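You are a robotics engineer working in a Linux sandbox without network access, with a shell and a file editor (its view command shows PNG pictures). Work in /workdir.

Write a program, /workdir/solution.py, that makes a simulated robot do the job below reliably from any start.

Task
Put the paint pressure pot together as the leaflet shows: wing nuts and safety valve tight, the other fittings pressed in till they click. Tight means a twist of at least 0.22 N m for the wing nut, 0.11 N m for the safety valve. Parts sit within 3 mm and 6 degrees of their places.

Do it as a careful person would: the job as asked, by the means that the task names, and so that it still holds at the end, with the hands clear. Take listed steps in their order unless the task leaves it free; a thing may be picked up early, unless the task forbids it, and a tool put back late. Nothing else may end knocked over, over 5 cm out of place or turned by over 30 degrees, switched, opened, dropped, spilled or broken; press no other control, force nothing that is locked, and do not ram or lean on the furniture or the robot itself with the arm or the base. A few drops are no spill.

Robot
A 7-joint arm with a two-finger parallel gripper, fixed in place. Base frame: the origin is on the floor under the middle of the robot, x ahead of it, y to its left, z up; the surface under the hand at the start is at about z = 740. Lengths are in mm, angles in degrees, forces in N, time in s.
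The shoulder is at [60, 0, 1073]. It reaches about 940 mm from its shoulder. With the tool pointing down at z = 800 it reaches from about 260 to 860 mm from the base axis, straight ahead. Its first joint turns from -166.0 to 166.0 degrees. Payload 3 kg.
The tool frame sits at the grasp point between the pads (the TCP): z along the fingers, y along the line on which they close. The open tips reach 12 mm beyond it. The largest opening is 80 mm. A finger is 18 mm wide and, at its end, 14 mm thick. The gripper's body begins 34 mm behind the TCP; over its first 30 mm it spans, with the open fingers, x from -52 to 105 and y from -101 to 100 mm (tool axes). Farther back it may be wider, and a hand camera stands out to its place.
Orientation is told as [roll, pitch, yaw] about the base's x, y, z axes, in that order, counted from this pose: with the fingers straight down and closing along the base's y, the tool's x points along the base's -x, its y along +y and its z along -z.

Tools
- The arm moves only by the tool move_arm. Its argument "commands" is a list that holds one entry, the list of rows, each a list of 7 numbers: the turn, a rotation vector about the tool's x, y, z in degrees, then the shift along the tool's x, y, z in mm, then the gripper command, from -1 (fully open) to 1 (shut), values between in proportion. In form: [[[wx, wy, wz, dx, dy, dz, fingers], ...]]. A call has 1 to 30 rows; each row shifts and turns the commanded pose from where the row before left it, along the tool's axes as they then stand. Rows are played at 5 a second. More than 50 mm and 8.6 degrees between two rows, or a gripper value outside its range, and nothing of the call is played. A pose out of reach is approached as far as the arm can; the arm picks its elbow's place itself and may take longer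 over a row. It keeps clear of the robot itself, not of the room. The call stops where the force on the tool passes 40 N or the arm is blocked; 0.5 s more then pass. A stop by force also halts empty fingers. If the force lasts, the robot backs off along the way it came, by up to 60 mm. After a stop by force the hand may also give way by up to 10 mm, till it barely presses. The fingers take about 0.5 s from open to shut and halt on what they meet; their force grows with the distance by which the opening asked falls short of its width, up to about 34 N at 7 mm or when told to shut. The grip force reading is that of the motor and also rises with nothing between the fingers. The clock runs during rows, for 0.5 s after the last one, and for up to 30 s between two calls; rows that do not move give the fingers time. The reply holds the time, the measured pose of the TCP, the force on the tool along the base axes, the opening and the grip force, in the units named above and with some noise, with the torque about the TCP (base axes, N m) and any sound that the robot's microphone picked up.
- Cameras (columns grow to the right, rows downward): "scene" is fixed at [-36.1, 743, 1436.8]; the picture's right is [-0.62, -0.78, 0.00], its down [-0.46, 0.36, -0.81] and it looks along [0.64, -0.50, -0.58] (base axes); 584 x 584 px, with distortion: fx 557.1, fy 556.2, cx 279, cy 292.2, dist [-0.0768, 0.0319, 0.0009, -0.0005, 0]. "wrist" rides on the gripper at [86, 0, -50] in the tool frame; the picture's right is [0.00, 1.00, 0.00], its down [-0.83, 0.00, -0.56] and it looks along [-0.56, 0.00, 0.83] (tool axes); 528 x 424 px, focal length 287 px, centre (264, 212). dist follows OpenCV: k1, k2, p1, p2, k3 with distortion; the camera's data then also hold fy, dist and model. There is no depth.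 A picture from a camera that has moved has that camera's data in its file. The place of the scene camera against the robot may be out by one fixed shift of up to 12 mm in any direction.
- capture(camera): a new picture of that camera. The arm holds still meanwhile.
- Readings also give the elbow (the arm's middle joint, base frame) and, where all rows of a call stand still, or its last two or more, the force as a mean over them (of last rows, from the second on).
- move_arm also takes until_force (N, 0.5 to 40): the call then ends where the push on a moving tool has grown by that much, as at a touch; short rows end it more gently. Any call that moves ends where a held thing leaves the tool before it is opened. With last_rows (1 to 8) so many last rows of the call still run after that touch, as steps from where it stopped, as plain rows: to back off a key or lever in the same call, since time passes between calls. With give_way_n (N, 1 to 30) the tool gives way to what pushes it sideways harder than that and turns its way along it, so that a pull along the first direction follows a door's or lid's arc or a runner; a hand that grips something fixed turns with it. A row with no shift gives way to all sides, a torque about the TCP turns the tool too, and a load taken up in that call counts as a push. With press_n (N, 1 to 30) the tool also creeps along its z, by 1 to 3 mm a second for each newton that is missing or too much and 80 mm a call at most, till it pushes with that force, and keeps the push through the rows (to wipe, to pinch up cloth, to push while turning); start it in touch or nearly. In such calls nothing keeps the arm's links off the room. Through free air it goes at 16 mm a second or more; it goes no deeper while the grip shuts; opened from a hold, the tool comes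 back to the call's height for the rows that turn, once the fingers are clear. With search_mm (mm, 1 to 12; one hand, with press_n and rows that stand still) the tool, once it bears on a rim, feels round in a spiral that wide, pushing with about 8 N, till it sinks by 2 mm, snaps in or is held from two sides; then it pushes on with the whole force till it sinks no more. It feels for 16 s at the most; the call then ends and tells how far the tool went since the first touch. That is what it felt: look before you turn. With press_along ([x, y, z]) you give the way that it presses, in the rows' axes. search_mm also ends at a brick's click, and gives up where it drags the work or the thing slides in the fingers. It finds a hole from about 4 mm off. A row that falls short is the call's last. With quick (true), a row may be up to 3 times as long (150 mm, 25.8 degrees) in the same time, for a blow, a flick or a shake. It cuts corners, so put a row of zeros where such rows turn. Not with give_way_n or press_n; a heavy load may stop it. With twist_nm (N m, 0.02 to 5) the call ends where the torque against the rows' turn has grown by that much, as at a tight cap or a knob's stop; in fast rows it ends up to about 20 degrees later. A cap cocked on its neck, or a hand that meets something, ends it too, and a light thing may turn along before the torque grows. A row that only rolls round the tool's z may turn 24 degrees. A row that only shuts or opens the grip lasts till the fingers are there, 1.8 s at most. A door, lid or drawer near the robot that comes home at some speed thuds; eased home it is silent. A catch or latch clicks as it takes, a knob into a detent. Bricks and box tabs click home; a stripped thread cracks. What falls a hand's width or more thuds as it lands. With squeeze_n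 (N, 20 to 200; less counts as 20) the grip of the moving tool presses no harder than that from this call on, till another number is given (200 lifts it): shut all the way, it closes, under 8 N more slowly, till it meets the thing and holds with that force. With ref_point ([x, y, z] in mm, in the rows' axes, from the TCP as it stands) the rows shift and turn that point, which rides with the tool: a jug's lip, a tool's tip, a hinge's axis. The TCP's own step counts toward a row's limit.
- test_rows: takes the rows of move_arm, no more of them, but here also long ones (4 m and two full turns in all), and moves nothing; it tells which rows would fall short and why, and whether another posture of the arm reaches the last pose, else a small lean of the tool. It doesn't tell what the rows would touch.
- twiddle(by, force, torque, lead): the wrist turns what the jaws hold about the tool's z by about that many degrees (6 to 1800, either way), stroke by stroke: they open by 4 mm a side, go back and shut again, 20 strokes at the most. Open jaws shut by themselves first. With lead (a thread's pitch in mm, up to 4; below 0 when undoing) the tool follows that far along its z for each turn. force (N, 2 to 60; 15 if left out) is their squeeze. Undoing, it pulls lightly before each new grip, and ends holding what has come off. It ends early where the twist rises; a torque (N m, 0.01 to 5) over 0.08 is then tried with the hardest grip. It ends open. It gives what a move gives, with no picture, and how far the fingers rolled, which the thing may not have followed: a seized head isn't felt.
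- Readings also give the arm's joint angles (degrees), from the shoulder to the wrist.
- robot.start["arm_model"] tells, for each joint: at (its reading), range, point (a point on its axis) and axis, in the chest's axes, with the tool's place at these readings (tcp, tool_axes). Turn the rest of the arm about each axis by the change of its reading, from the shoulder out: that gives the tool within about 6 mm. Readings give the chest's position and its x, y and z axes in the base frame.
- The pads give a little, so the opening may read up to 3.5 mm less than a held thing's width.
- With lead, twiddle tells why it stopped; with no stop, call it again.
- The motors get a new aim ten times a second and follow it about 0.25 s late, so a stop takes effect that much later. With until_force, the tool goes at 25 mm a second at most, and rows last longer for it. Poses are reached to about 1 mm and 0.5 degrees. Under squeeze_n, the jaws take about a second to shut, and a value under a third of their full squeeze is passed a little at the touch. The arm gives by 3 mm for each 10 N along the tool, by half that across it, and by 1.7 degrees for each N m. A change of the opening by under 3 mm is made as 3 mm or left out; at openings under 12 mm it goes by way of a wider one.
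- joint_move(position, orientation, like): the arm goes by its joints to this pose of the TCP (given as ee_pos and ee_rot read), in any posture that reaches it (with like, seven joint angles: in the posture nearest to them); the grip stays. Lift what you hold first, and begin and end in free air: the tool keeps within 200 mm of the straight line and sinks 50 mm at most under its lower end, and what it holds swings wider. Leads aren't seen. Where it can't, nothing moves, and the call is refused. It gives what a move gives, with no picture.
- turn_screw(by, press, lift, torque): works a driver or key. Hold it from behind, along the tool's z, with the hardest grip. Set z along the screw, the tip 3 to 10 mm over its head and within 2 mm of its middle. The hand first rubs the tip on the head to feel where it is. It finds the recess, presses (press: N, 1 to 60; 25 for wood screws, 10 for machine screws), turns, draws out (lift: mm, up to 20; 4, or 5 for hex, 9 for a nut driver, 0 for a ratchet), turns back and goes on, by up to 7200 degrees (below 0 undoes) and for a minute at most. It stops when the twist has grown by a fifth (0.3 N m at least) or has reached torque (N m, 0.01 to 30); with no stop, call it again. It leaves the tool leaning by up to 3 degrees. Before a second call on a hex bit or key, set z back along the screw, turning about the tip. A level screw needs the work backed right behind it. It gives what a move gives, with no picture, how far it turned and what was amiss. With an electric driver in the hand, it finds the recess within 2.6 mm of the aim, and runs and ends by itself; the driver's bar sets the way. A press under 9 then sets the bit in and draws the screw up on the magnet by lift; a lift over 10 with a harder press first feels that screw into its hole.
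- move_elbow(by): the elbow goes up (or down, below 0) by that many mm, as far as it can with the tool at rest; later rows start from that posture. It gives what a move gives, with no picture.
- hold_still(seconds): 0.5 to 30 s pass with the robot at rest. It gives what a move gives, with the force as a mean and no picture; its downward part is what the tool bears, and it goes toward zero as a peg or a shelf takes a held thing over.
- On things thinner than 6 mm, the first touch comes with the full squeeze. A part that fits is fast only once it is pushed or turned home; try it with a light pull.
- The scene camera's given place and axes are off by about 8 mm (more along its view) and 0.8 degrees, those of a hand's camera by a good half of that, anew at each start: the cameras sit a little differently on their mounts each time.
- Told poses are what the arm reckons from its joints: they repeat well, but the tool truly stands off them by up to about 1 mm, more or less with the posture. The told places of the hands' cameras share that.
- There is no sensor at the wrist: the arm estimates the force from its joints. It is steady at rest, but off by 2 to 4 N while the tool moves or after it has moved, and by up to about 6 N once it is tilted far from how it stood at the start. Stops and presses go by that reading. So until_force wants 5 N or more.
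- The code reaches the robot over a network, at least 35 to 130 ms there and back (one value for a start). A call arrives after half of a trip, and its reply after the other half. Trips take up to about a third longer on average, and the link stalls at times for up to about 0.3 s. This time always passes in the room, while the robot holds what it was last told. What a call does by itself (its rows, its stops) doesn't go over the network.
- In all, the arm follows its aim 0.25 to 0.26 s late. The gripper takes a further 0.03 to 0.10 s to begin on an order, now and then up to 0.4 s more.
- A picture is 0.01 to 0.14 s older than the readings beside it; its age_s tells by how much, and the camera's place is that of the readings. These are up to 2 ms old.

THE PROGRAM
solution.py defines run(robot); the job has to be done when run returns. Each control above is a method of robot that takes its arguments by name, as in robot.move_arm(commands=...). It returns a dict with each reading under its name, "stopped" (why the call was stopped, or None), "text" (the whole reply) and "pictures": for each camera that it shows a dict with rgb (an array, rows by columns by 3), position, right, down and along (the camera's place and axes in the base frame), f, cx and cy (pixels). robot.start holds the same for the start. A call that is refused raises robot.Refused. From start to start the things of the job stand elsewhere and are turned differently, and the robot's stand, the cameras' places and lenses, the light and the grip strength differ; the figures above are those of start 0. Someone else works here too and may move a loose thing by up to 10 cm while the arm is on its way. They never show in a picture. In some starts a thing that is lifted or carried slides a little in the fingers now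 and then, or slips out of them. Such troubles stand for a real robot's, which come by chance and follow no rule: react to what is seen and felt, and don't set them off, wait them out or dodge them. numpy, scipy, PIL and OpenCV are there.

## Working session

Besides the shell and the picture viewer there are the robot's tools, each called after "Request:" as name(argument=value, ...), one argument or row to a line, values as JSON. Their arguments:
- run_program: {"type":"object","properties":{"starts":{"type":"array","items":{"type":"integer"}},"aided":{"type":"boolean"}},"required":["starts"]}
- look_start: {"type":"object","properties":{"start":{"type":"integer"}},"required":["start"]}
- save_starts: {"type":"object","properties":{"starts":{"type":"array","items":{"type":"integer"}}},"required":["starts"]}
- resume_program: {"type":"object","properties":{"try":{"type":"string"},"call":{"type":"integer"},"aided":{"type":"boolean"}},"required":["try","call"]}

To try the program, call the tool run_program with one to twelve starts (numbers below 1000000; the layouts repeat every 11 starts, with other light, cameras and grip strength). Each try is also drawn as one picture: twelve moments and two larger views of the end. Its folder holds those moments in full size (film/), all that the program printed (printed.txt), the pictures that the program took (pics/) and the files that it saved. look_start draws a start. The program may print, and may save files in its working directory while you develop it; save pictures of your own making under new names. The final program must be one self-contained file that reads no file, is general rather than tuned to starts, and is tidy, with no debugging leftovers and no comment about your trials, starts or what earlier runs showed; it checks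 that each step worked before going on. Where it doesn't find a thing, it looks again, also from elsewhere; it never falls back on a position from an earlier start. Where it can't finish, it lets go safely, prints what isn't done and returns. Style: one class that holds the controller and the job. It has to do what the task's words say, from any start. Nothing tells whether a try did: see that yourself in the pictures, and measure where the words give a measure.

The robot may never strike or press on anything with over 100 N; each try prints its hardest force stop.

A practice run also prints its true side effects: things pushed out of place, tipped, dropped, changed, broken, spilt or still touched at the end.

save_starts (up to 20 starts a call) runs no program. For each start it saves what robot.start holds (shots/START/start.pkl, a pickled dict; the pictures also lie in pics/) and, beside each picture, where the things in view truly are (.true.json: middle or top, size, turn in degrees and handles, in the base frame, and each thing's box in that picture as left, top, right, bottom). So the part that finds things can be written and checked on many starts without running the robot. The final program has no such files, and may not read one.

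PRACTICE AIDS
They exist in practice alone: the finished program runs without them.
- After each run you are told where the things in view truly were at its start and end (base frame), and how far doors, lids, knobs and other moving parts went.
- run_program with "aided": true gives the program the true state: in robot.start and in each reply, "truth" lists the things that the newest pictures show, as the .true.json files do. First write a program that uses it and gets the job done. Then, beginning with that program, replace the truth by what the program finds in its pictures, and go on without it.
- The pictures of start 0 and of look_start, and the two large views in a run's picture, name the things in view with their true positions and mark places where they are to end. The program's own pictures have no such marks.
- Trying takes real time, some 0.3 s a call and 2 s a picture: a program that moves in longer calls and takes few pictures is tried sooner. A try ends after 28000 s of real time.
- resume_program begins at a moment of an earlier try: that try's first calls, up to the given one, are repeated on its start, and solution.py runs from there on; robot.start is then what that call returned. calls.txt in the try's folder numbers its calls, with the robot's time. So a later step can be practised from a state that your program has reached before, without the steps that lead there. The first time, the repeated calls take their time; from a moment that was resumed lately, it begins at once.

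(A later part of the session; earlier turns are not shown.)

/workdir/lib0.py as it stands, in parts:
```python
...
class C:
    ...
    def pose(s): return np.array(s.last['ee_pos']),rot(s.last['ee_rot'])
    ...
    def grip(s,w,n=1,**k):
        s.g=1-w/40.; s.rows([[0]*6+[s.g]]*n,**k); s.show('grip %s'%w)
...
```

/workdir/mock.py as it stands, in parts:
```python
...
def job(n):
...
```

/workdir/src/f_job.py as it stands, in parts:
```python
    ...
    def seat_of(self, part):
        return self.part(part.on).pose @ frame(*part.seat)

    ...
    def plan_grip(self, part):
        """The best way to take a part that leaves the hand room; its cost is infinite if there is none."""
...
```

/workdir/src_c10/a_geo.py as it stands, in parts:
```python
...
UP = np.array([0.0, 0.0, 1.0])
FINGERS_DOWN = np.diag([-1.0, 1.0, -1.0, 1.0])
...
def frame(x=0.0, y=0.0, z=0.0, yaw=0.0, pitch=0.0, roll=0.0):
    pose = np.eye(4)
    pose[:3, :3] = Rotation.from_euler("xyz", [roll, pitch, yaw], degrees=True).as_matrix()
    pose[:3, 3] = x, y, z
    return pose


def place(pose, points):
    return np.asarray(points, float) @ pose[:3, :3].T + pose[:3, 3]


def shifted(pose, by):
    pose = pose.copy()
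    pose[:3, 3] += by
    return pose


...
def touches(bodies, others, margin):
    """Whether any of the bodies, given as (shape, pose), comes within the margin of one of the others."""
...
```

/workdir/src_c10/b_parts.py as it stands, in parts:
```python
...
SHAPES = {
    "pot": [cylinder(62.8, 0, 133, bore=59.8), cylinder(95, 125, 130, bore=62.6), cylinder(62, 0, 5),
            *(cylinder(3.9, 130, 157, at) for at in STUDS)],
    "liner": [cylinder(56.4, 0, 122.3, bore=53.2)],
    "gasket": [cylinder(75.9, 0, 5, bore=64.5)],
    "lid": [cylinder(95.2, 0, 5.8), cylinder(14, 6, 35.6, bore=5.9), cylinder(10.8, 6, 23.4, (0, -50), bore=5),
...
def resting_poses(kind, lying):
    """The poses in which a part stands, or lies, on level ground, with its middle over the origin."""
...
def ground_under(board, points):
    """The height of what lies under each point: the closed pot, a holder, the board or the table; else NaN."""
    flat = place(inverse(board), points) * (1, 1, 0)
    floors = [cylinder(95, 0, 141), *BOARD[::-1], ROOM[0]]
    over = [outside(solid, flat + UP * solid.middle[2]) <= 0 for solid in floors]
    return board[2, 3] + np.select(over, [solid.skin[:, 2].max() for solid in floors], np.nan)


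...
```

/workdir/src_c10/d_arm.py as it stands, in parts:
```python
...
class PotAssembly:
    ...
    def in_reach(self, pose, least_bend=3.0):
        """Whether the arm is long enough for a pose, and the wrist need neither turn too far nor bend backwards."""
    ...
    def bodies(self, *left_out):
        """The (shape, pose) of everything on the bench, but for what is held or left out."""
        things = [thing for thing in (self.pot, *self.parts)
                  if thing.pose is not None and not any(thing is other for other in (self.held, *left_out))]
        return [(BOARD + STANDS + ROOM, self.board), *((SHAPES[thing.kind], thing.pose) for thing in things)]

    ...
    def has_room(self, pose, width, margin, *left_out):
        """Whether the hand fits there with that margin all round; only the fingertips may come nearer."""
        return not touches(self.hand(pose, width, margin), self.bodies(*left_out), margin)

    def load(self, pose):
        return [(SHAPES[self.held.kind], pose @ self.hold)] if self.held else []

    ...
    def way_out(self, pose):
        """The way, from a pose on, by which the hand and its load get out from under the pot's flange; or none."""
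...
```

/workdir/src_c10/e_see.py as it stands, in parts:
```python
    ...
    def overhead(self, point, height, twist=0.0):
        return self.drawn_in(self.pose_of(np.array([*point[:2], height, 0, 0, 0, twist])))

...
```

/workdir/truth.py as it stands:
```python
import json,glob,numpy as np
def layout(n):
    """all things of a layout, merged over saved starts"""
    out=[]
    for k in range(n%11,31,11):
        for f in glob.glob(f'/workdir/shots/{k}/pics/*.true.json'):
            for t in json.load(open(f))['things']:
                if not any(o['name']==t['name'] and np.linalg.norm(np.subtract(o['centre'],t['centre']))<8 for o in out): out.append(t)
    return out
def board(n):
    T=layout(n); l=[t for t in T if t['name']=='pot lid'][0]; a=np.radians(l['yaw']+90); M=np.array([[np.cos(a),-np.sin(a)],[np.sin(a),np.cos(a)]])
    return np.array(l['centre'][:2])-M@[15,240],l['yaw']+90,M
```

```bash
cd /workdir && cat devhooks_pinch.py | head -70; cat devtail.py | head -70; ls runs | cut -d_ -f1 | uniq -c | tr '\n' ' '; awk '/^34[0-9] /' runs/049_start151/moves.txt | cut -c1-260 | head -20; head -5 runs/049_start151/moves.txt | cut -c1-200
```

```text
import builtins
LOG = open('log.txt', 'w')
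def say(s, *a, loud=False):
    line = ' '.join(str(x) for x in ('[%d]' % s.robot.n, *a))
    print(line, file=LOG, flush=True); print('#', line, file=s.robot.log, flush=True)
    if loud: print(line, flush=True)
Dev.say = say
def trace(name, after):
    base = getattr(PotAssembly, name)
    def f(s, *a, **k):
        try: r = base(s, *a, **k)
        except RuntimeError as e:
            if not getattr(e, 'told', 0): s.say('TROUBLE in', name, e); e.told = 1
            raise
        s.say(name, *after(s, r, *a)); return r
    setattr(Dev, name, f)
def rel(s, part, T): return (inverse(s.seat_of(part)) @ T)
trace('calibrate', lambda s, r: (desc(s.pot.pose), s.err('pot', s.pot.pose), 'mount', s.mount[:3, 3], turn_of(s.mount).round(2).tolist()))
trace('survey', lambda s, r, *a: ['%s %s;' % (p.kind, None if p.pose is None else (place(inverse(s.board), p.pose[:3, 3]).round().tolist(), round(tilt(p.pose)))) for p in s.parts if not p.placed])
trace('refit', lambda s, r, p, *a: (p.kind, '%.2f' % r[0], desc(r[1])))
trace('hunt', lambda s, r, p, *a: (p.kind, np.round([x[0] for x in r[:6]], 2).tolist()))
trace('locate', lambda s, r, p: (p.kind, r, desc(p.pose), s.err(p.kind, p.pose)))
trace('plan_grip', lambda s, r, p: (p.kind, '%.0f' % r[0], r[1] is not None and s.posture(r[1]), r[2]))
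trace('pick', lambda s, r, p: (p.kind, 'op', s.opening, 'hold', s.hold[:3, 3], s.hold[:3, 2].round(2).tolist()))
trace('look_at_hold', lambda s, r, v: ('%.2f' % r, s.hold[:3, 3], swing(-UP, s.hold[:3, 2]), s.err(s.held.kind, v.tool @ s.hold)))
trace('look_at_pot', lambda s, r, v: (desc(s.pot.pose), s.err('pot', s.pot.pose)))
trace('stand_up', lambda s, r, p: (desc(p.pose),))
trace('put_down', lambda s, r: ())
trace('bring', lambda s, r, p: (desc(rel(s, p, s.tool @ s.hold)),))
trace('lower', lambda s, r, p: (desc(rel(s, p, s.tool @ s.hold)), s.reply['ft_force']))
trace('press_home', lambda s, r, p: (desc(rel(s, p, s.tool @ s.hold)), s.reply['ft_force']))
trace('tighten', lambda s, r, p, *a: (p.kind, desc(p.pose), 'tight %s turned %.0f' % (r, p.turned)))
trace('feel_twist', lambda s, r, *a: ('%.2f' % r,))
trace('sight', lambda s, r, p: (p.kind, desc(r), s.err(p.kind, None if r is None else s.seat_of(p) @ r)))
trace('inspect', lambda s, r, p, *a: (p.kind,))
trace('set_aside', lambda s, r: ())
_assemble = PotAssembly.assemble
def assemble(s, p):
    _assemble(s, p); s.steps = s.steps[1:]; s.save(p.kind)
Dev.assemble = assemble
def dev_run(s):
    if s.board is not None: s.calibrate = lambda: None; s.survey_ = True
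    s.run()
Dev.dev_run = dev_run
def persist(s, step, *a):
    if s.__dict__.pop('calibrate', None): return
    if s.__dict__.pop('survey_', None): return
    PotAssembly.persist(s, step, *a)
    if step.__name__ == 'f' and not a and s.surveys == 1 and not any(p.taken for p in s.parts): s.save('survey')
Dev.persist = persist
import sys; sys.path.insert(0, '/workdir')
import truth as TR
def truepose(kind, t):
    R = frame(yaw=t['yaw'] + (0 if kind == 'nut' else 90), roll=t['tilt'] if kind == 'nut' else 0)
    return shifted(R, np.array(t['centre']) - R[:3, :3] @ middle_of(kind))
def from_truth(s):
    T0 = s.robot.start['truth']; n = min(range(11), key=lambda n: sum(min([norm(np.subtract(t['centre'], u['centre'])) for u in TR.layout(n) if u['name'] == t['name']] or [0]) for t in T0))
    c, yaw, _ = TR.board(n); s.board = s.pot.pose = frame(*c, 752, yaw); T = TR.layout(n); nuts = [t for t in T if t['name'] == 'wing nut']
    for p in s.parts:
        if p.kind in HOLDERS and p.kind!='gauge': p.pose = s.board @ frame(*HOLDERS[p.kind])
        else:
            L = [nuts.pop()] if p.kind == 'nut' and nuts else [t for t in T if t['name'] == NAMES[p.kind] and p.kind != 'nut']
            p.pose = truepose(p.kind, L[0]) if L else None
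    return n
def dev_run(s):
    n = from_truth(s); rng = np.random.default_rng(int(s.robot.start['pictures']['scene']['rgb'].sum()))
    s.plan_seat = lambda *a: s.tool
    s.move(s.overhead(s.board[:3, 3], 1090))
    for kind, xy in (('liner', (0, -330)), ('valve', (-60, -330)), ('tube', (-90, -100)), ('gauge', (-70, -280)), ('regulator', (-80, -200)), ('knob', (-110, 100))):
        p = s.part(kind)


# ======== DEV TAIL
import pickle, time, os, traceback
np.set_printoptions(precision=1, suppress=True, linewidth=200)
SKIP = ('text', 'time_s', 'ee_pos', 'ee_rot', 'ft_force', 'wrist_torque', 'opening', 'gripper_force', 'joint angles', 'elbow',
        "joints allow a turn about the tool's z of", 'chest position', 'chest axes', 'pictures', 'truth', 'mean force', 'stops so far')
NAMES = dict(pot='pressure pot', liner='pot liner', gasket='lid gasket', lid='pot lid', nut='wing nut', valve='safety valve',
             tube='pickup tube', gauge='pressure gauge', regulator='air regulator', knob='regulator knob')
def desc(T):
    return 'None' if T is None else '%s t%.1f y%.1f' % (T[:3, 3], tilt(T), heading(T[:3, 0]))
class Spy:
    def __init__(s, robot): s.r = robot; s.start = robot.start; s.Refused = robot.Refused; s.n = 0; s.truth = []; s.log = open('moves.txt', 'w')
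    def __getattr__(s, name):
        def call(**k):
            s.n += 1
            l = getattr(s.r, name)(**k); s.last = l
            if l.get('truth') is not None: s.truth = l['truth']
            if 'ee_pos' in l:
                print(s.n, name[:4], len(k['commands'][0]) if 'commands' in k else '', {a: b for a, b in k.items() if a != 'commands'} or '', 't', l['time_s'], l['ee_pos'], l['ee_rot'], 'F', l['ft_force'], 'T', l['wrist_torque'], 'op', l['opening'], l['gripper_force'],
                      np.round(l['joint angles']).astype(int).tolist(), {a: str(b)[:90] for a, b in l.items() if a not in SKIP and b is not None} or '', file=s.log, flush=True)
            else: print(s.n, name, str(l.get('text'))[:150].replace('\n', ' ') if name != 'capture' else '', file=s.log, flush=True)
            return l
        return call
class Dev(PotAssembly):
    depth = 0
    def say(s, *a):
        print('[%d]' % s.robot.n, *a, flush=True); print('#', *a, file=s.robot.log, flush=True)
    def look(s, *a, **k):
        v = super().look(*a, **k); l = s.robot.last
        pickle.dump(dict(l['pictures']['wrist'], pose=(v.tool[:3, 3], v.tool[:3, :3]), opening=s.opening, truth=l.get('truth'), mount=inverse(make_view(l['pictures']['wrist']).pose) @ v.pose, board=s.board,
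                         things=[(t.kind, t.pose) for t in [s.pot, *s.parts]], held=s.held and s.held.kind, hold=s.hold), open('v%04d.pkl' % s.robot.n, 'wb'))
        return v
    def err(s, kind, T):
        if T is None: return ''
        P = skin_of(SHAPES[kind]); c = place(T, (P.min(0) + P.max(0)) / 2)
        L = [t for t in s.robot.truth if t['name'] == NAMES[kind]]
        if not L: return ''
        t = min(L, key=lambda t: norm(t['centre'] - c))
        return 'ERR %s (true t%s y%s)' % (c - t['centre'], t['tilt'], t['yaw'])
    def save(s, tag):
        pickle.dump({k: v for k, v in s.__dict__.items() if k != 'robot'}, open('state%04d.pkl' % s.robot.n, 'wb')); s.say('STATE', tag, 't', s.reply['time_s'], 'cpu %.0f' % time.process_time())
exec(open('/workdir/devhooks.py').read())
def run(robot):
    spy = Spy(robot)
    if 'arm_model' in robot.start and robot.start['time_s'] < 0.2: job = Dev(spy)
    elif 'fresh' in globals(): job = fresh(spy)
    else:
        t, n, f = min((l.split() for l in open('/workdir/resume.txt')), key=lambda l: abs(float(l[0]) - robot.start['time_s']))
        job = Dev.__new__(Dev); job.__dict__.update(pickle.load(open(f, 'rb'))); [(vars(p).setdefault('hints', []), vars(p).setdefault('bare_spots', [])) for p in job.parts]; job.camera = job.camera @ job.__dict__.pop('mount', np.eye(4)); job.robot = spy; spy.n = int(n); job.note(robot.start); job.width = job.opening
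    try: job.dev_run()
    except Exception: print(traceback.format_exc()[-900:])
      1 002       1 004       1 005       1 006       1 007       1 008       1 009       1 010       1 011       1 012       1 013       1 014       1 015       1 016       1 017       1 018      11 019       1 020       1 021       1 022       1 023       1 024       1 025       2 026      10 027       2 028       4 029       2 030       2 031       2 032       2 033       2 034       2 035       2 036       4 037       6 038       1 039       1 040       1 041       6 042       6 043      11 044       1 045       1 046       1 047      11 048      11 049 340 capture 
341 move 2  t 835.4 [308.5, 333.8, 805.2] [0.1, -0.1, 91.8] F [0.5, -1.6, 1.9] T [0.22, 0.22, 0.13] op 77.0 0.0 [40, 13, 11, 152, -9, 15, -32] 
342 move 3  t 836.6 [309.5, 333.4, 782.6] [0.1, 0.3, 91.3] F [1.8, 0.3, 2.2] T [-0.08, 0.28, 0.11] op 77.0 0.0 [42, 18, 8, 151, -12, 12, -29] 
343 move 8 {'until_force': 9} t 838.9 [309.7, 333.9, 765.1] [-0.3, 0.0, 91.6] F [1.7, -0.3, 1.5] T [0.14, 0.28, 0.12] op 77.0 0.0 [44, 21, 6, 150, -15, 9, -27] 
344 move 5 {'until_force': 5} t 840.3 [309.6, 333.8, 764.3] [-0.2, 0.0, 91.6] F [1.8, -0.1, 1.7] T [0.15, 0.19, 0.13] op 77.0 0.1 [44, 21, 6, 150, -15, 9, -27] {'stopped': 'stopped in row 4: the force on the tool changed by as much as was asked; the commanded 
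345 move 4 {'until_force': 5} t 841.5 [309.7, 334.1, 764.2] [0.0, 0.1, 91.8] F [1.6, -0.4, 1.5] T [0.15, 0.27, 0.11] op 77.0 0.1 [44, 21, 6, 150, -15, 9, -28] {'stopped': 'stopped in row 3: the force on the tool changed by as much as was asked; the commanded p
346 move 4 {'until_force': 5} t 842.9 [309.5, 334.0, 764.1] [0.0, 0.0, 91.8] F [1.3, -0.7, 1.0] T [0.08, 0.23, -0.01] op 79.8 0.0 [44, 21, 6, 150, -14, 9, -28] {'stopped': 'stopped in row 4: the force on the tool changed by as much as was asked; the commanded 
347 move 1  t 843.9 [309.5, 334.0, 764.2] [0.0, 0.0, 91.8] F [1.1, -0.9, 1.0] T [0.14, 0.11, 0.02] op 38.8 29.7 [44, 21, 6, 150, -14, 9, -28] 
348 move 8 {'until_force': 18} t 844.8 [309.0, 334.0, 772.8] [-0.1, 0.0, 91.8] F [2.0, 0.7, -0.9] T [0.09, 0.25, -0.03] op 0.0 23.5 [43, 20, 7, 151, -14, 10, -28] {'stopped': 'stopped in row 3: the held thing left the tool; the commanded pose is now the measur
349 move 1  t 845.8 [309.1, 334.0, 772.7] [-0.1, 0.0, 91.8] F [2.1, 0.7, -0.9] T [0.09, 0.25, -0.03] op 11.9 0.1 [43, 20, 7, 151, -14, 10, -28] 
1 capture 
2 move 23  t 12.6 [372.5, 499.4, 1090.1] [0.1, 0.2, 58.0] F [1.5, -2.0, -1.5] T [0.12, 0.07, 0.1] op 80.1 0.0 [52, 6, 6, 108, -1, 66, 0] 
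3 capture 
4 capture 
5 move 13  t 16.2 [360.0, 497.4, 1030.1] [0.2, -0.3, -31.1] F [1.9, -0.9, 0.1] T [0.16, 0.3, 0.05] op 80.1 0.1 [56, 8, 3, 115, -1, 57, 91] 
```

```bash
cd /workdir && cat > t50.py <<'P'
import glob,re,sys,collections,numpy as np
rows=[]
for r in sorted(sum((glob.glob(a) for a in sys.argv[1:]),[])):
    try: L=open(r+'/moves.txt').read().splitlines()
    except: continue
    loc=None; plan=None; i=0
    for i,l in enumerate(L):
        m=re.match(r'# \[(\d+)\] locate nut True \[(.*?)\] t([\d.]+) y(\S+)',l)
        if m: loc=(np.array(m[2].split(),float),float(m[3]),float(m[4])); continue
        m=re.match(r'# \[(\d+)\] plan_grip nut (\d+) \(array\(\[(.*?)\]\), (\d+), .(\w+)., ([\d.]+)',l)
        if m and loc is not None and L[i-1].find('locate nut True')>0 and m[5]!='fit' and loc[1]>45:
            if not re.match(r'\d+ move',L[i+1]): continue
            post=np.array(m[3].split(','),float); grip=None; res='ok'; t_hold=0; ops=[]
            for k in L[i+1:i+40]:
                g=re.match(r'(\d+) move (\d+) .*?t (\S+) \[(.*?)\] \[(.*?)\] F \[(.*?)\].*op (\S+) (\S+)',k)
                if g and grip is None and g[2]=='1' and float(g[8])>10: grip=(float(g[3]),np.array(g[4].split(','),float),float(g[7]),float(g[8]),int(g[1]))
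                elif g and grip: t_hold=float(g[3])-grip[0]; ops.append(float(g[7])); z=float(g[4].split(',')[2])
                if 'TROUBLE' in k: res=k.split('TROUBLE in ')[1][:28]; break
                if '] stand_up' in k or '] put_down' in k or 'locate' in k: break
            if grip:
                d=grip[1]-loc[0]; a=np.radians(loc[2]); ax=np.array([np.cos(a),np.sin(a)]); 
                rows.append((r[5:8]+'_'+r[14:],grip[4],m[5],round(loc[1]),round(abs(d[0]*ax[1]-d[1]*ax[0]),1),round(d[:2]@ax,1),round(d[2],1),round(np.hypot(post[3],post[4])),grip[2],grip[3],res,round(t_hold,1),ops[:6]))
import pickle; pickle.dump(rows,open('/tmp/rows.pkl','wb'))
print(len(rows),collections.Counter(x[10] for x in rows))
for x in rows:
    if x[10]!='ok': print(x)
ok=np.array([x[3:10] for x in rows if x[10]=='ok' and x[8]>36],float); print(np.percentile(ok,[5,25,50,75,95],axis=0).round(1))
P
python3 t50.py 'runs/03[6-9]*' 'runs/04[1239]*'
```

```text
199 Counter({'ok': 168, 'pick the nut slipped out of ': 15, 'stand_up the nut slipped out': 12, 'put_down the nut slipped out': 3, 'pick the fingers missed the ': 1})
('036_79', 189, 'stand', 90, np.float64(16.6), np.float64(-0.7), np.float64(4.4), 0, 39.2, 34.2, 'pick the nut slipped out of ', 1.8, [0.0])
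('036_79', 209, 'stand', 90, np.float64(16.9), np.float64(0.4), np.float64(3.9), 0, 39.0, 33.9, 'stand_up the nut slipped out', 13.6, [39.0, 39.0, 39.0, 39.0, 39.0, 0.0])
('037_82', 354, 'lay', 89, np.float64(17.2), np.float64(-0.0), np.float64(6.5), 12, 38.6, 35.7, 'put_down the nut slipped out', 4.2, [38.6, 0.0])
('037_85', 407, 'stand', 90, np.float64(17.1), np.float64(0.1), np.float64(5.9), 12, 39.6, 24.9, 'pick the nut slipped out of ', 3.1, [20.4, 0.0])
('038_81', 159, 'stand', 90, np.float64(16.7), np.float64(-0.2), np.float64(4.4), 0, 39.6, 29.0, 'stand_up the nut slipped out', 5.8, [39.6, 0.0])
('038_81', 180, 'stand', 90, np.float64(17.1), np.float64(0.2), np.float64(4.5), 0, 38.9, 29.0, 'stand_up the nut slipped out', 9.2, [38.9, 38.9, 0.0])
('038_81', 440, 'stand', 90, np.float64(17.4), np.float64(0.7), np.float64(4.3), 0, 39.8, 29.6, 'stand_up the nut slipped out', 5.4, [39.8, 39.8, 0.0])
('038_84', 201, 'stand', 90, np.float64(17.1), np.float64(0.5), np.float64(4.0), 0, 39.3, 28.5, 'pick the nut slipped out of ', 1.2, [0.0])
('038_84', 407, 'lay', 84, np.float64(0.0), np.float64(0.1), np.float64(6.6), 12, 24.3, 26.3, 'pick the nut slipped out of ', 1.5, [0.0])
('038_86', 283, 'stand', 90, np.float64(13.8), np.float64(0.6), np.float64(5.2), 0, 39.5, 29.4, 'stand_up the nut slipped out', 20.2, [39.5, 39.5, 39.5, 39.5, 39.5, 39.5])
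('038_90', 92, 'stand', 90, np.float64(17.3), np.float64(-0.1), np.float64(4.3), 0, 39.3, 30.8, 'stand_up the nut slipped out', 15.6, [39.3, 39.3, 39.3, 39.3, 39.3, 39.3])
('038_96', 244, 'stand', 90, np.float64(16.5), np.float64(-0.3), np.float64(4.9), 0, 38.8, 38.9, 'stand_up the nut slipped out', 17.8, [38.4, 38.4, 38.4, 38.4, 38.4, 38.4])
('042_84', 442, 'lay', 83, np.float64(5.0), np.float64(-0.0), np.float64(6.2), 12, 15.0, 29.0, 'pick the nut slipped out of ', 1.2, [0.0])
('042_84', 588, 'lay', 93, np.float64(20.0), np.float64(20.5), np.float64(3.8), 25, 0.0, 23.1, 'pick the fingers missed the ', 1.2, [53.4])
('042_92', 264, 'stand', 90, np.float64(17.3), np.float64(-0.1), np.float64(3.3), 0, 39.5, 28.1, 'stand_up the nut slipped out', 4.1, [39.5, 0.0])
('043_114', 295, 'stand', 124, np.float64(17.4), np.float64(0.6), np.float64(0.6), 25, 39.8, 35.0, 'pick the nut slipped out of ', 2.0, [0.0])
('043_114', 322, 'lay', 126, np.float64(16.2), np.float64(0.6), np.float64(-0.8), 0, 40.7, 34.9, 'put_down the nut slipped out', 6.1, [40.7, 40.7, 0.0])
('043_114', 443, 'stand', 90, np.float64(17.5), np.float64(0.5), np.float64(4.1), 0, 39.1, 35.0, 'stand_up the nut slipped out', 5.1, [39.1, 39.1, 0.0])
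('043_117', 107, 'stand', 90, np.float64(17.0), np.float64(-0.1), np.float64(4.5), 0, 39.4, 24.0, 'pick the nut slipped out of ', 4.2, [39.4, 0.0])
('043_117', 359, 'lay', 83, np.float64(4.8), np.float64(-0.0), np.float64(6.8), 12, 15.2, 23.7, 'pick the nut slipped out of ', 1.2, [0.0])
('043_95', 395, 'lay', 83, np.float64(4.8), np.float64(0.4), np.float64(6.1), 12, 15.0, 31.7, 'pick the nut slipped out of ', 1.5, [0.0])
('049_143', 199, 'stand', 90, np.float64(16.7), np.float64(0.3), np.float64(5.3), 0, 39.9, 24.6, 'pick the nut slipped out of ', 3.9, [39.9, 0.0])
('049_146', 358, 'stand', 91, np.float64(14.3), np.float64(1.8), np.float64(12.5), 0, 24.2, 38.5, 'pick the nut slipped out of ', 1.3, [0.0])
('049_147', 282, 'stand', 90, np.float64(18.9), np.float64(0.3), np.float64(13.1), 0, 25.2, 42.2, 'pick the nut slipped out of ', 1.0, [0.0])
('049_148', 354, 'lay', 89, np.float64(16.6), np.float64(-0.9), np.float64(6.7), 12, 39.3, 34.7, 'put_down the nut slipped out', 5.2, [39.3, 0.0])
('049_150', 115, 'stand', 90, np.float64(14.0), np.float64(-0.4), np.float64(3.7), 0, 39.2, 37.7, 'stand_up the nut slipped out', 17.8, [39.2, 39.2, 39.2, 39.2, 39.2, 39.2])
('049_150', 329, 'stand', 91, np.float64(16.6), np.float64(0.2), np.float64(3.6), 0, 39.2, 39.1, 'stand_up the nut slipped out', 14.7, [39.2, 39.2, 39.2, 39.2, 39.2, 39.2])
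('049_150', 413, 'lay', 85, np.float64(4.1), np.float64(0.4), np.float64(5.9), 12, 15.1, 39.4, 'pick the nut slipped out of ', 1.1, [0.0])
('049_151', 125, 'stand', 90, np.float64(16.6), np.float64(0.2), np.float64(3.7), 0, 39.5, 29.8, 'stand_up the nut slipped out', 7.5, [39.5, 39.5, 0.0])
('049_151', 271, 'stand', 90, np.float64(16.9), np.float64(-0.0), np.float64(4.4), 0, 39.2, 29.8, 'pick the nut slipped out of ', 2.4, [0.0])
('049_151', 347, 'lay', 90, np.float64(20.3), np.float64(14.0), np.float64(4.0), 0, 38.8, 29.7, 'pick the nut slipped out of ', 0.9, [0.0])
[[90.  13.7 -0.6  2.8  0.  38.8 25. ]
 [90.  16.7 -0.2  3.9  0.  39.2 28.7]
 [90.  17.   0.   4.3  0.  39.4 30.6]
 [90.  17.4  0.3  4.8  0.  39.8 36.6]
 [92.  17.9  0.6  5.9 12.  40.  40.6]]
```

```bash
cd /workdir && awk '$1>=351 && $1<=360' runs/049_start146/moves.txt | grep -v '^#' | cut -c1-330; echo; awk '$1>=277 && $1<=284' runs/049_start147/moves.txt | grep -v '^#'| cut -c1-330; echo; grep -B3 -A2 'passed its limit' runs/049_start150/moves.txt | cut -c1-300; grep -c 'passed its limit' runs/04[239]*/moves.txt | grep -v ':0'
```

```text
351 move 3  t 755.0 [598.0, 398.5, 805.4] [-0.1, 0.2, 101.0] F [0.6, 3.9, -1.3] T [-0.17, 0.01, 0.08] op 53.8 0.1 [26, 42, 11, 98, -12, 41, -57] 
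352 move 3  t 756.2 [597.1, 398.1, 782.3] [0.3, -0.2, 101.1] F [0.1, 2.0, 0.7] T [-0.12, -0.01, 0.08] op 53.8 0.0 [26, 45, 11, 97, -12, 39, -57] 
353 move 2  t 757.1 [597.7, 399.3, 782.7] [0.0, 0.3, 101.6] F [0.8, 2.0, -1.2] T [-0.16, 0.11, 0.06] op 53.8 0.2 [26, 45, 11, 97, -13, 39, -57] 
354 move 8 {'until_force': 9} t 759.3 [597.7, 398.5, 765.5] [-0.4, 0.0, 101.1] F [1.5, 3.2, 0.6] T [-0.27, 0.33, 0.18] op 53.8 0.1 [27, 47, 11, 97, -13, 37, -56] 
355 move 5 {'until_force': 5} t 761.1 [598.5, 398.3, 764.3] [0.2, -0.2, 101.0] F [0.9, 2.0, -0.4] T [-0.13, 0.3, -0.05] op 53.8 0.0 [26, 47, 11, 96, -13, 38, -57] {'stopped': 'stopped in row 5: the force on the tool changed by as much as was asked; the commanded pos', 'stopped in row 5': 'the force on the tool changed by as much
356 move 4 {'until_force': 5} t 762.5 [597.8, 398.4, 764.1] [0.0, -0.2, 101.0] F [1.6, 2.1, -0.3] T [-0.14, 0.25, 0.12] op 53.8 0.1 [26, 47, 11, 97, -13, 37, -57] {'stopped': 'stopped in row 4: the force on the tool changed by as much as was asked; the commanded pos', 'stopped in row 4': 'the force on the tool changed by as much
357 move 4 {'until_force': 5} t 763.9 [598.1, 398.2, 764.1] [0.0, -0.2, 101.0] F [1.0, 1.5, 0.4] T [-0.1, 0.23, 0.09] op 53.8 0.1 [26, 47, 11, 97, -13, 37, -57] {'stopped': 'stopped in row 4: the force on the tool changed by as much as was asked; the commanded pos', 'stopped in row 4': 'the force on the tool changed by as much a
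358 move 1  t 765.3 [599.4, 399.0, 773.2] [0.3, 0.0, 101.1] F [-3.2, -0.6, 15.3] T [-0.26, 0.62, 0.05] op 24.2 38.5 [26, 47, 11, 96, -13, 39, -57] 
359 move 8 {'until_force': 18} t 766.6 [597.5, 398.1, 783.5] [0.1, 0.0, 101.1] F [-1.3, 1.2, -0.3] T [-0.1, -0.03, -0.08] op 0.0 30.7 [26, 45, 11, 97, -13, 39, -57] {'stopped': 'stopped in row 5: the held thing left the tool; the commanded pose is now the measured one', 'stopped in row 5': 'the held thing left the tool; the comm
360 move 1  t 767.6 [598.2, 397.8, 784.7] [0.1, 0.0, 101.1] F [0.1, 0.5, 3.6] T [-0.1, 0.24, -0.03] op 12.0 0.1 [26, 45, 11, 97, -13, 39, -57] 

277 capture 
278 move 2  t 557.3 [556.7, 76.6, 807.0] [0.2, -0.1, -3.4] F [-0.1, -2.1, 0.6] T [0.05, 0.11, 0.2] op 55.6 0.1 [9, 21, 0, 136, 1, 22, 11] 
279 move 3  t 558.5 [558.0, 76.7, 786.3] [0.2, 0.0, -3.9] F [-1.0, -1.3, 0.9] T [-0.03, -0.11, 0.11] op 55.6 0.0 [9, 25, 0, 135, 1, 20, 12] 
280 move 2  t 559.4 [557.8, 76.6, 785.5] [-0.2, 0.3, -3.4] F [-0.7, -0.2, 0.1] T [-0.09, -0.01, 0.06] op 55.6 0.1 [10, 25, -1, 135, 0, 20, 12] 
281 move 8 {'until_force': 9} t 561.6 [557.7, 76.5, 767.8] [0.2, 0.0, -3.4] F [-0.3, -1.1, 1.3] T [0.09, -0.08, 0.21] op 55.6 0.2 [9, 28, 0, 135, 1, 18, 11] 
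282 move 1  t 562.5 [559.6, 76.5, 773.4] [0.3, -0.8, -3.8] F [1.0, -2.0, 10.9] T [0.16, -0.08, 0.32] op 25.2 42.2 [9, 27, 0, 135, 1, 17, 12] 
283 move 8 {'until_force': 18} t 563.5 [557.6, 76.3, 781.3] [-0.1, -0.4, -3.7] F [0.7, 0.1, -0.4] T [-0.19, 0.32, 0.19] op 0.0 25.4 [10, 25, -1, 136, 1, 19, 12] {'stopped': 'stopped in row 4: the held thing left the tool; the commanded pose is now the measured one', 'stopped in row 4': 'the held thing left the tool; the commande
284 move 1  t 564.4 [557.5, 76.2, 781.6] [-0.1, -0.4, -3.7] F [0.3, 0.0, -0.2] T [-0.19, 0.16, 0.01] op 11.9 0.1 [10, 25, -1, 136, 1, 19, 12] 

411 move 4 {'until_force': 5} t 882.1 [417.1, 50.2, 753.9] [0.0, -12.0, -174.7] F [0.2, 3.8, -0.2] T [-0.64, -0.16, 0.06] op 52.1 0.1 [30, 21, -18, 152, 22, 22, -193] {'stopped': 'stopped in row 3: the force on the tool changed by as much as was asked; the commanded pos', 'stopped in row 3': 'the fo
412 move 4 {'until_force': 5} t 883.2 [417.2, 50.1, 753.9] [0.0, -12.0, -174.7] F [0.2, 3.9, -0.6] T [-0.58, -0.21, 0.09] op 52.1 0.1 [30, 21, -18, 152, 22, 22, -193] {'stopped': 'stopped in row 3: the force on the tool changed by as much as was asked; the commanded pos', 'stopped in row 3': 'the fo
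413 move 1  t 884.4 [416.1, 50.3, 753.9] [0.0, -12.0, -174.6] F [-1.2, 4.3, 0.2] T [-0.49, 0.01, 0.16] op 15.1 39.4 [30, 21, -18, 152, 22, 21, -193] 
414 move 8 {'until_force': 18} t 885.5 [415.5, 50.7, 759.5] [0.1, -12.3, -174.7] F [-2.4, 1.7, 1.1] T [-0.25, -0.04, 0.2] op 0.0 29.0 [31, 20, -19, 152, 20, 23, -192] {'stopped': 'stopped in row 3: the force on the tool passed its limit at 40 N (the readings are from af', 'stopped in row 3': 'the fo
# [414] TROUBLE in pick the nut slipped out of the fingers
415 move 1  t 886.5 [415.6, 50.7, 759.5] [0.1, -12.3, -174.7] F [-0.5, 2.1, 0.2] T [-0.27, 0.05, 0.18] op 12.0 0.1 [31, 20, -19, 152, 20, 23, -192] 
runs/042_start84/moves.txt:2
runs/049_start147/moves.txt:1
runs/049_start150/moves.txt:1
```

```bash
cd /workdir && cat mock4.py | head -50; cat dv.py | head -30; ls runs/049_start151/*.pkl | tail -30 | tr '\n' ' '; nproc; python3 - <<'P'
import pickle,cv2,numpy as np
ims=[pickle.load(open('/workdir/runs/049_start151/v%04d.pkl'%n,'rb'))['rgb'][...,::-1] for n in (340,360,364)]
cv2.imwrite('/tmp/m.png',np.hstack(ims))
P
```

```text
"""kinematic run of the nominal job (fetch+bring of every part) per layout"""
import sys
L=sys.argv[1:]; sys.argv=['x','1','0','nut']
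exec(open('/workdir/mock3.py').read().replace("    def choose(s,p): pass\n",""))
for n in map(int,L):
    s=job(n); s.__class__=Sim; s.tool=s.overhead(s.board[:3,3],1100); out=[]
    for p in s.parts:
        s.hits=set(); s.trail=[]; s.target=p
        if p.pose is not None:
            try: s.fetch(p); s.bring(p); res=''
            except RuntimeError as e: res=str(e)
            if res or s.hits or p.kind=='nut': out.append(f"{p.kind} {'/'.join(s.trail)} {res} {s.hits or ''}")
        s.held=None; p.pose=s.seat_of(p); p.placed=True; s.tool=s.drawn_in(shifted(s.tool,UP*55))
    print(n,'; '.join(out),flush=True)
"""dev helpers on top of the src parts"""
import glob,pickle,sys,json
for f in sorted(glob.glob('/workdir/src/[a-c]_*.py')): exec(compile(open(f).read(),f,'exec'))
np.set_printoptions(precision=2,suppress=True,linewidth=170)
D0=np.array([3.37,-2.42,-4.42,-0.05,0.27,-0.21])
def mount(d): return shifted(turned(np.eye(4),d[3:]),d[:3])
def pk(f,d=D0):
    p=pickle.load(open(f,'rb')); v=make_view(p); v.pose=v.told@mount(d); v.name=f.split('/')[-1]
    v.tool=np.eye(4); v.tool[:3,3],v.tool[:3,:3]=p['pose']; v.opening=p.get('opening',80); v.truth=p.get('truth'); return v
def overlay(v,things,sc=2,crop=None,flip=True):
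    im=cv2.resize((255*(v.rgb[...,::-1]/255.)**.7).astype(np.uint8),None,fx=sc,fy=sc,interpolation=cv2.INTER_CUBIC)
    for i,(sh,T) in enumerate(things):
        P,N,_=contour(v,sh,T,[t for j,t in enumerate(things) if j!=i],gap=3)
        if len(P)<2: continue
        uv=project(v,P)[0]; m,c=nearest_edges(v,uv,N,1.5); g=c*np.exp(-.5*(m/.9)**2)
        for u,k in zip(uv,g): cv2.circle(im,tuple(np.clip(((u+.5)*sc-.5)*16,-1e5,1e5).astype(int).tolist()),11,(0,255,0) if k>.4 else (255,0,255),-1,cv2.LINE_AA,4)
    if crop is not None:
        c=((project(v,np.array(crop[0],float))[0])*sc).astype(int); h=crop[1]
        im=cv2.copyMakeBorder(im,h,h,h,h,cv2.BORDER_CONSTANT); c=np.clip(c,0,v.size*sc).astype(int); im=im[c[1]:c[1]+2*h,c[0]:c[0]+2*h]
    return np.ascontiguousarray(im[::-1,::-1]) if flip and v.size[0]!=v.size[1] else im
def sheet(ims,cols,out='/tmp/m.png',labels=None):
    ims=list(ims)
    for im,l in zip(ims,labels or []): cv2.putText(im,str(l),(3,13),0,.45,(255,255,0),1,cv2.LINE_AA)
    while len(ims)%cols: ims.append(ims[0]*0)
    cv2.imwrite(out,np.vstack([np.hstack(ims[i:i+cols]) for i in range(0,len(ims),cols)]))
def desc(T): return '%s tilt %.1f yaw %.1f'%(T[:3,3].round(1),tilt(T),heading(T[:3,0]))
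NAMES = dict(pot='pressure pot', liner='pot liner', gasket='lid gasket', lid='pot lid', nut='wing nut', valve='safety valve',
             tube='pickup tube', gauge='pressure gauge', regulator='air regulator', knob='regulator knob')
def lv(f,mount=None):
    p=pickle.load(open(f,'rb')); v=make_view(p); v.told=v.pose; v.p=p; v.pose=v.told@(p['mount'] if mount is None else mount); v.name=f.split('/')[-2][4:]+'/'+f[-8:-4]; v.n=int(f[-8:-4])
runs/049_start151/v0286.pkl runs/049_start151/v0296.pkl runs/049_start151/v0299.pkl runs/049_start151/v0338.pkl runs/049_start151/v0340.pkl runs/049_start151/v0354.pkl runs/049_start151/v0358.pkl runs/049_start151/v0360.pkl runs/049_start151/v0364.pkl runs/049_start151/v0368.pkl runs/049_start151/v0372.pkl runs/049_start151/v0376.pkl runs/049_start151/v0378.pkl runs/049_start151/v0382.pkl runs/049_start151/v0387.pkl runs/049_start151/v0390.pkl runs/049_start151/v0394.pkl runs/049_start151/v0398.pkl runs/049_start151/v0402.pkl runs/049_start151/v0406.pkl runs/049_start151/v0411.pkl runs/049_start151/v0414.pkl runs/049_start151/v0416.pkl runs/049_start151/v0418.pkl runs/049_start151/v0420.pkl runs/049_start151/v0423.pkl runs/049_start151/v0427.pkl runs/049_start151/v0431.pkl runs/049_start151/v0435.pkl runs/049_start151/v0439.pkl 2
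```

View /tmp/m.png

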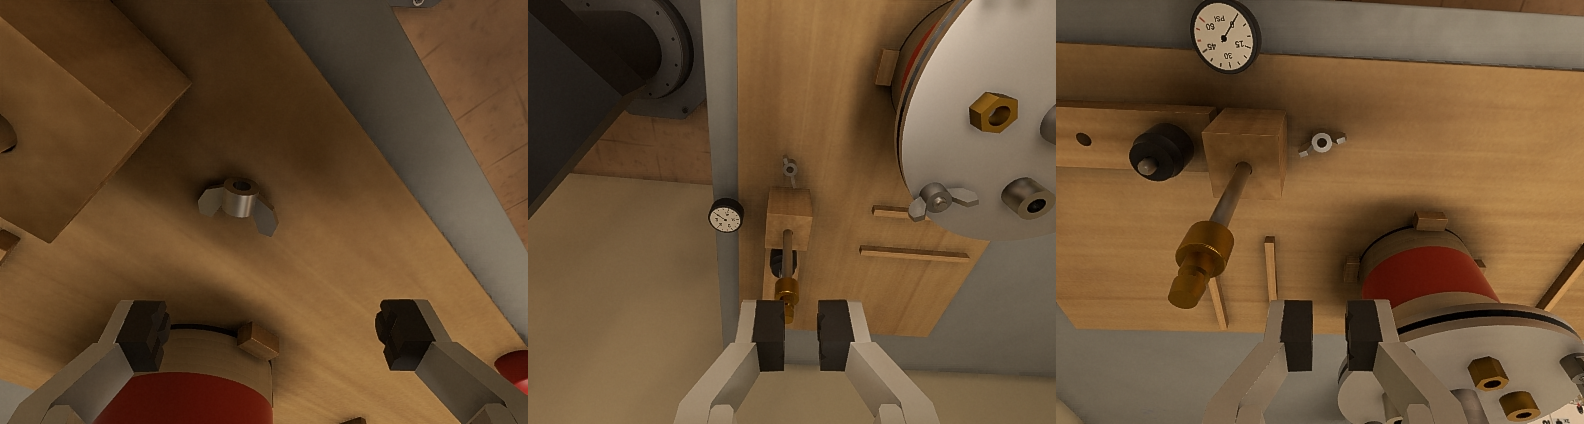

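```bash
cd /workdir && sed -n 1,60p mock3.py; cat truth.py | head -30
```

```text
"""kinematic run of fetch+bring for fallen parts, with collision checks: mock3.py seed count kind layouts..."""
from mock import *
import collections,os
class Sim(PotAssembly):
    def look(s): return Record(tool=s.tool)
    def locate(s,p): return True
    def look_at_hold(s,v): pass
    def look_at_pot(s,v): pass
    def unwind(s): pass
    def look_for(s,p): raise RuntimeError('lost')
    def choose(s,p): pass
    def set_fingers(s,w):
        s.width=w; p=s.target
        if w==p.shut and not s.held:
            loc=place(inverse(s.tool)@p.pose,skin_of(SHAPES[p.kind])); y=loc[(abs(loc[:,0])<10)&(loc[:,2]<12.3),1]
            s.opening=p.width if s.grip.then=='fit' else np.ptp(y) if len(y) else 0
        else: s.opening=w
    def pick(s,p,g):
        s.grip=g; s.trail.append(g.then+'%.0f'%norm(s.posture(g.tool)[3:6])); super().pick(p,g)
    def let_go(s,share):
        p=s.held; super().let_go(share)
        if tilt(p.pose)>45:
            L=resting_poses(p.kind,True); P=max(L,key=lambda P:P[:3,2]@p.pose[:3,2]); c=place(p.pose,middle_of(p.kind)); p.pose=shifted(P,(*c[:2],752))
    def stand_up(s,n):
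        super().stand_up(n); n.pose=raised_to(n.pose,752)
    def play(s,poses,until_force=None,**k):
        if not s.held: s.opening=s.width
        for T in poses:
            n=1+int(apart(s.tool,T)/10); A=s.tool; r=turn_of(T@inverse(A))
            if not s.in_reach(T) and norm(s.wrist(T)[:3,3]-s.shoulder)>719: s.hits.add('reach@'+sys._getframe(2).f_code.co_name)
            for f in np.linspace(0,1,n+1)[1:]:
                Q=shifted(turned(A,f*r),f*(T-A)[:3,3]); B=s.bodies(s.target)
                what='hand' if touches(s.hand(Q,s.opening),B,-.2) else 'load' if touches(s.load(shifted(Q,UP*1.0)),B,-.5) else None
                if what=='load' and sys._getframe(1).f_code.co_name=='stand_up': what=None
                if what:
                    if until_force and not s.held or until_force and T[2,3]<A[2,3]: return False
                    fr=sys._getframe(1); names=[]
                    while fr and len(names)<3: names.append(fr.f_code.co_name); fr=fr.f_back
                    s.hits.add(what+'@'+'<'.join(names)+str([(i,j,[m for m,so in enumerate(b[0]) if touches([h],[([so],b[1])],-.2)]) for i,h in enumerate(s.hand(Q,s.opening)) for j,b in enumerate(B) if touches([h],[b],-.2)]))
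                s.tool=Q
        return True
rng=np.random.default_rng(int(sys.argv[1])); kind=sys.argv[3]; tally=collections.Counter()
for n in map(int,sys.argv[4:]):
  for k in range(int(sys.argv[2])):
    s=job(n); s.__class__=Sim; s.hits=set(); s.trail=[]
    for p in s.parts:
        if p.kind==kind: break
        p.pose=s.seat_of(p); p.placed=True
    s.target=p; a=place(inverse(s.board),(p.pose if p.pose is not None else s.board@frame(-170,300))[:3,3]); 
    while True:
        P=resting_poses(kind,kind in LYING and (kind!='knob' or rng.random()<.5)); c=a*rng.uniform(.3,1)+rng.normal(0,50,3)
        if kind=='nut':
            P=resting_poses(kind,rng.random()<.75); f=rng.random(); c=np.array([*(f*np.array(STUDS[rng.integers(4)])+(1-f)*np.array([-110,240])),0])+rng.normal(0,35,3)
        if os.environ.get('NEAR'): a_=rng.uniform(90,270); c=rng.uniform(92,118)*np.array([np.cos(np.radians(a_)),np.sin(np.radians(a_)),0])
        c=c; c=place(s.board,c*(1,1,0)); c[2]=ground_under(s.board,[c])[0]
        T=shifted(P[rng.integers(len(P))],c); p.pose=None
        if np.isfinite(c[2]) and c[2]<760 and not touches([(SHAPES[kind],shifted(T,UP*1.5))],s.bodies(),1): break
    p.pose=T; s.tool=s.overhead(s.board[:3,3],1100); t0=time.time(); res='ok'
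    try: s.fetch(p); s.bring(p)
    except RuntimeError as e: res=str(e)
import json,glob,numpy as np
def layout(n):
    """all things of a layout, merged over saved starts"""
    out=[]
    for k in range(n%11,31,11):
        for f in glob.glob(f'/workdir/shots/{k}/pics/*.true.json'):
            for t in json.load(open(f))['things']:
                if not any(o['name']==t['name'] and np.linalg.norm(np.subtract(o['centre'],t['centre']))<8 for o in out): out.append(t)
    return out
def board(n):
    T=layout(n); l=[t for t in T if t['name']=='pot lid'][0]; a=np.radians(l['yaw']+90); M=np.array([[np.cos(a),-np.sin(a)],[np.sin(a),np.cos(a)]])
    return np.array(l['centre'][:2])-M@[15,240],l['yaw']+90,M
```

```bash
cd /workdir && cat mock.py | head -30; cat > t51.py <<'P'
from mock import *
s=job(8)
for p in s.parts[:6]: p.pose=s.seat_of(p); p.placed=True
nut=s.parts[6]; nut.pose=frame(334.2,306.1,752,158.4); s.tool=s.overhead(s.board[:3,3],1100)
print(s.plan_grip(nut).cost)
res=[]
for yaw,lean,side,h,w in product(range(0,360,15),range(-50,51,10),(0,-12,12,-24,24),(18,26),(30,52)):
    if w==30 and yaw%180>15 and yaw%180<165: continue
    tool=nut.pose@frame(yaw=yaw)@frame(0,0,h,0,lean,side)@FINGERS_DOWN
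    way=[tool,tool@frame(z=-25),tool@frame(z=-60),shifted(tool,UP*20)]
    for bend in (3,-26):
        if all(s.in_reach(q,bend) for q in way):
            if all(s.has_room(q,w,1.5,nut) for q in way): res.append((yaw,lean,side,h,w,bend,bool(s.way_out(way[2]))))
            break
print(len(res)); print(res)
P
python3 t51.py
```

```text
"""planning only: can every part be taken and seated in every layout?"""
import glob,pickle,sys,time
exec(compile(''.join(open(f).read() for f in sorted(glob.glob('/workdir/src/[a-f]_*.py'))),'solution.py','exec'))
np.set_printoptions(precision=0,suppress=True,linewidth=170)
import truth as TR
NAMES = dict(pot='pressure pot', liner='pot liner', gasket='lid gasket', lid='pot lid', nut='wing nut', valve='safety valve',
             tube='pickup tube', gauge='pressure gauge', regulator='air regulator', knob='regulator knob')
def truepose(kind,t):
    P=skin_of(SHAPES[kind]); m=(P.min(0)+P.max(0))/2
    R=frame(yaw=t['yaw']+(0 if kind=='nut' else 90),roll=t['tilt'] if kind=='nut' else 0)
    return shifted(R,np.array(t['centre'])-R[:3,:3]@m)
class R: Refused=KeyError
def job(n):
    r=R(); r.start=pickle.load(open(f'shots/{n}/start.pkl','rb')); s=PotAssembly(r)
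    c,yaw,_=TR.board(n); s.board=s.pot.pose=frame(*c,752,yaw); T=TR.layout(n); nuts=[t for t in T if t['name']=='wing nut']
    for p in s.parts:
        if p.kind in HOLDERS and p.kind!='gauge': p.pose=s.board@frame(*HOLDERS[p.kind])
        else:
            L=[nuts.pop()] if p.kind=='nut' and nuts else [t for t in T if t['name']==NAMES[p.kind] and p.kind!='nut']
            p.pose=truepose(p.kind,L[0]) if L else None
    return s
if __name__=='__main__':
  for n in map(int,sys.argv[1:]):
    s=job(n); out=[]
    for p in s.parts:
        if p.pose is None: out.append(p.kind+' ?'); continue
        t0=time.time()
        try:
            g=s.plan_grip(p); tool=g.tool; txt='%s l%.0f'%(p.kind,norm(s.posture(tool)[3:6]))
            if tilt(p.pose)>45:
inf
8
[(180, -30, 12, 26, 30, -26, True), (180, -30, 12, 26, 52, -26, True), (180, -20, 12, 26, 30, -26, True), (180, -20, 12, 26, 52, -26, True), (315, 0, -12, 26, 52, -26, True), (315, 10, -12, 26, 52, -26, True), (345, 50, -24, 26, 30, -26, True), (345, 50, -24, 26, 52, -26, True)]
```

```bash
cd /workdir && cat > t52.py <<'P'
from mock import *
n=int(sys.argv[1]); s=job(n); rng=np.random.default_rng(0)
for p in s.parts[:6]: p.pose=s.seat_of(p); p.placed=True
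nut=s.parts[6]; s.tool=s.overhead(s.board[:3,3],1100)
print('layout',n)
for x in range(60,-241,-30):
    line=''
    for y in range(120,-211,-30):
        cell=''
        for lying in (False,True):
            P=resting_poses('nut',lying); c=place(s.board,(x,y,0)); c[2]=ground_under(s.board,[c])[0]; T=shifted(P[rng.integers(len(P))],c); nut.pose=None
            if c[2]>760 and np.hypot(x,y)>60 and np.hypot(x,y)<96: c[2]=752; T=shifted(P[rng.integers(len(P))],c)
            if c[2]>760 or touches([(SHAPES['nut'],shifted(T,UP*1.5))],s.bodies(),1): cell+=' '; continue
            nut.pose=T; g=s.plan_grip(nut); cell+='X' if g.tool is None else g.then[0].upper() if g.bend<0 else g.then[0]
        line+=cell+'|'
    print('%5d'%x,line,flush=True)
P
(timeout 550 python3 t52.py 8 > /tmp/a8.txt &  timeout 550 python3 t52.py 1 > /tmp/a1.txt; wait); cat /tmp/a8.txt /tmp/a1.txt
```

```text
layout 8
   60 fs|Xl|XX|  |  |  |XX|Xl|ll|  |  | s|
   30 ll| l|  |  |  |  |  |X |ll|  |  | l|
    0 Xl|  |  |  |  |  |  |  |Xl|  |  |l |
  -30 ll|X |  |  |  |  |  | X|Xl|  | l|fl|
  -60 fl|Xl|XL|  |  |  |XX|XX|Xl|Xl|Xl|fl|
layout 1
   60 ll|Xl|XX|  |  |  |X |Xs|ll|  |  |l |
   30 ll|Xl|  |  |  |  |  |Xl|ll|l |  |ll|
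    0 ll|  |  |  |  |  |  | l|Xl|  |  |l |
  -30 ll|Xl|  |  |  |  |  |XX|Xl|  | l|l |
  -60 ll|Xl|XX|  |  |  |XX|XX|Xl|Xl|Xl|ll|
```

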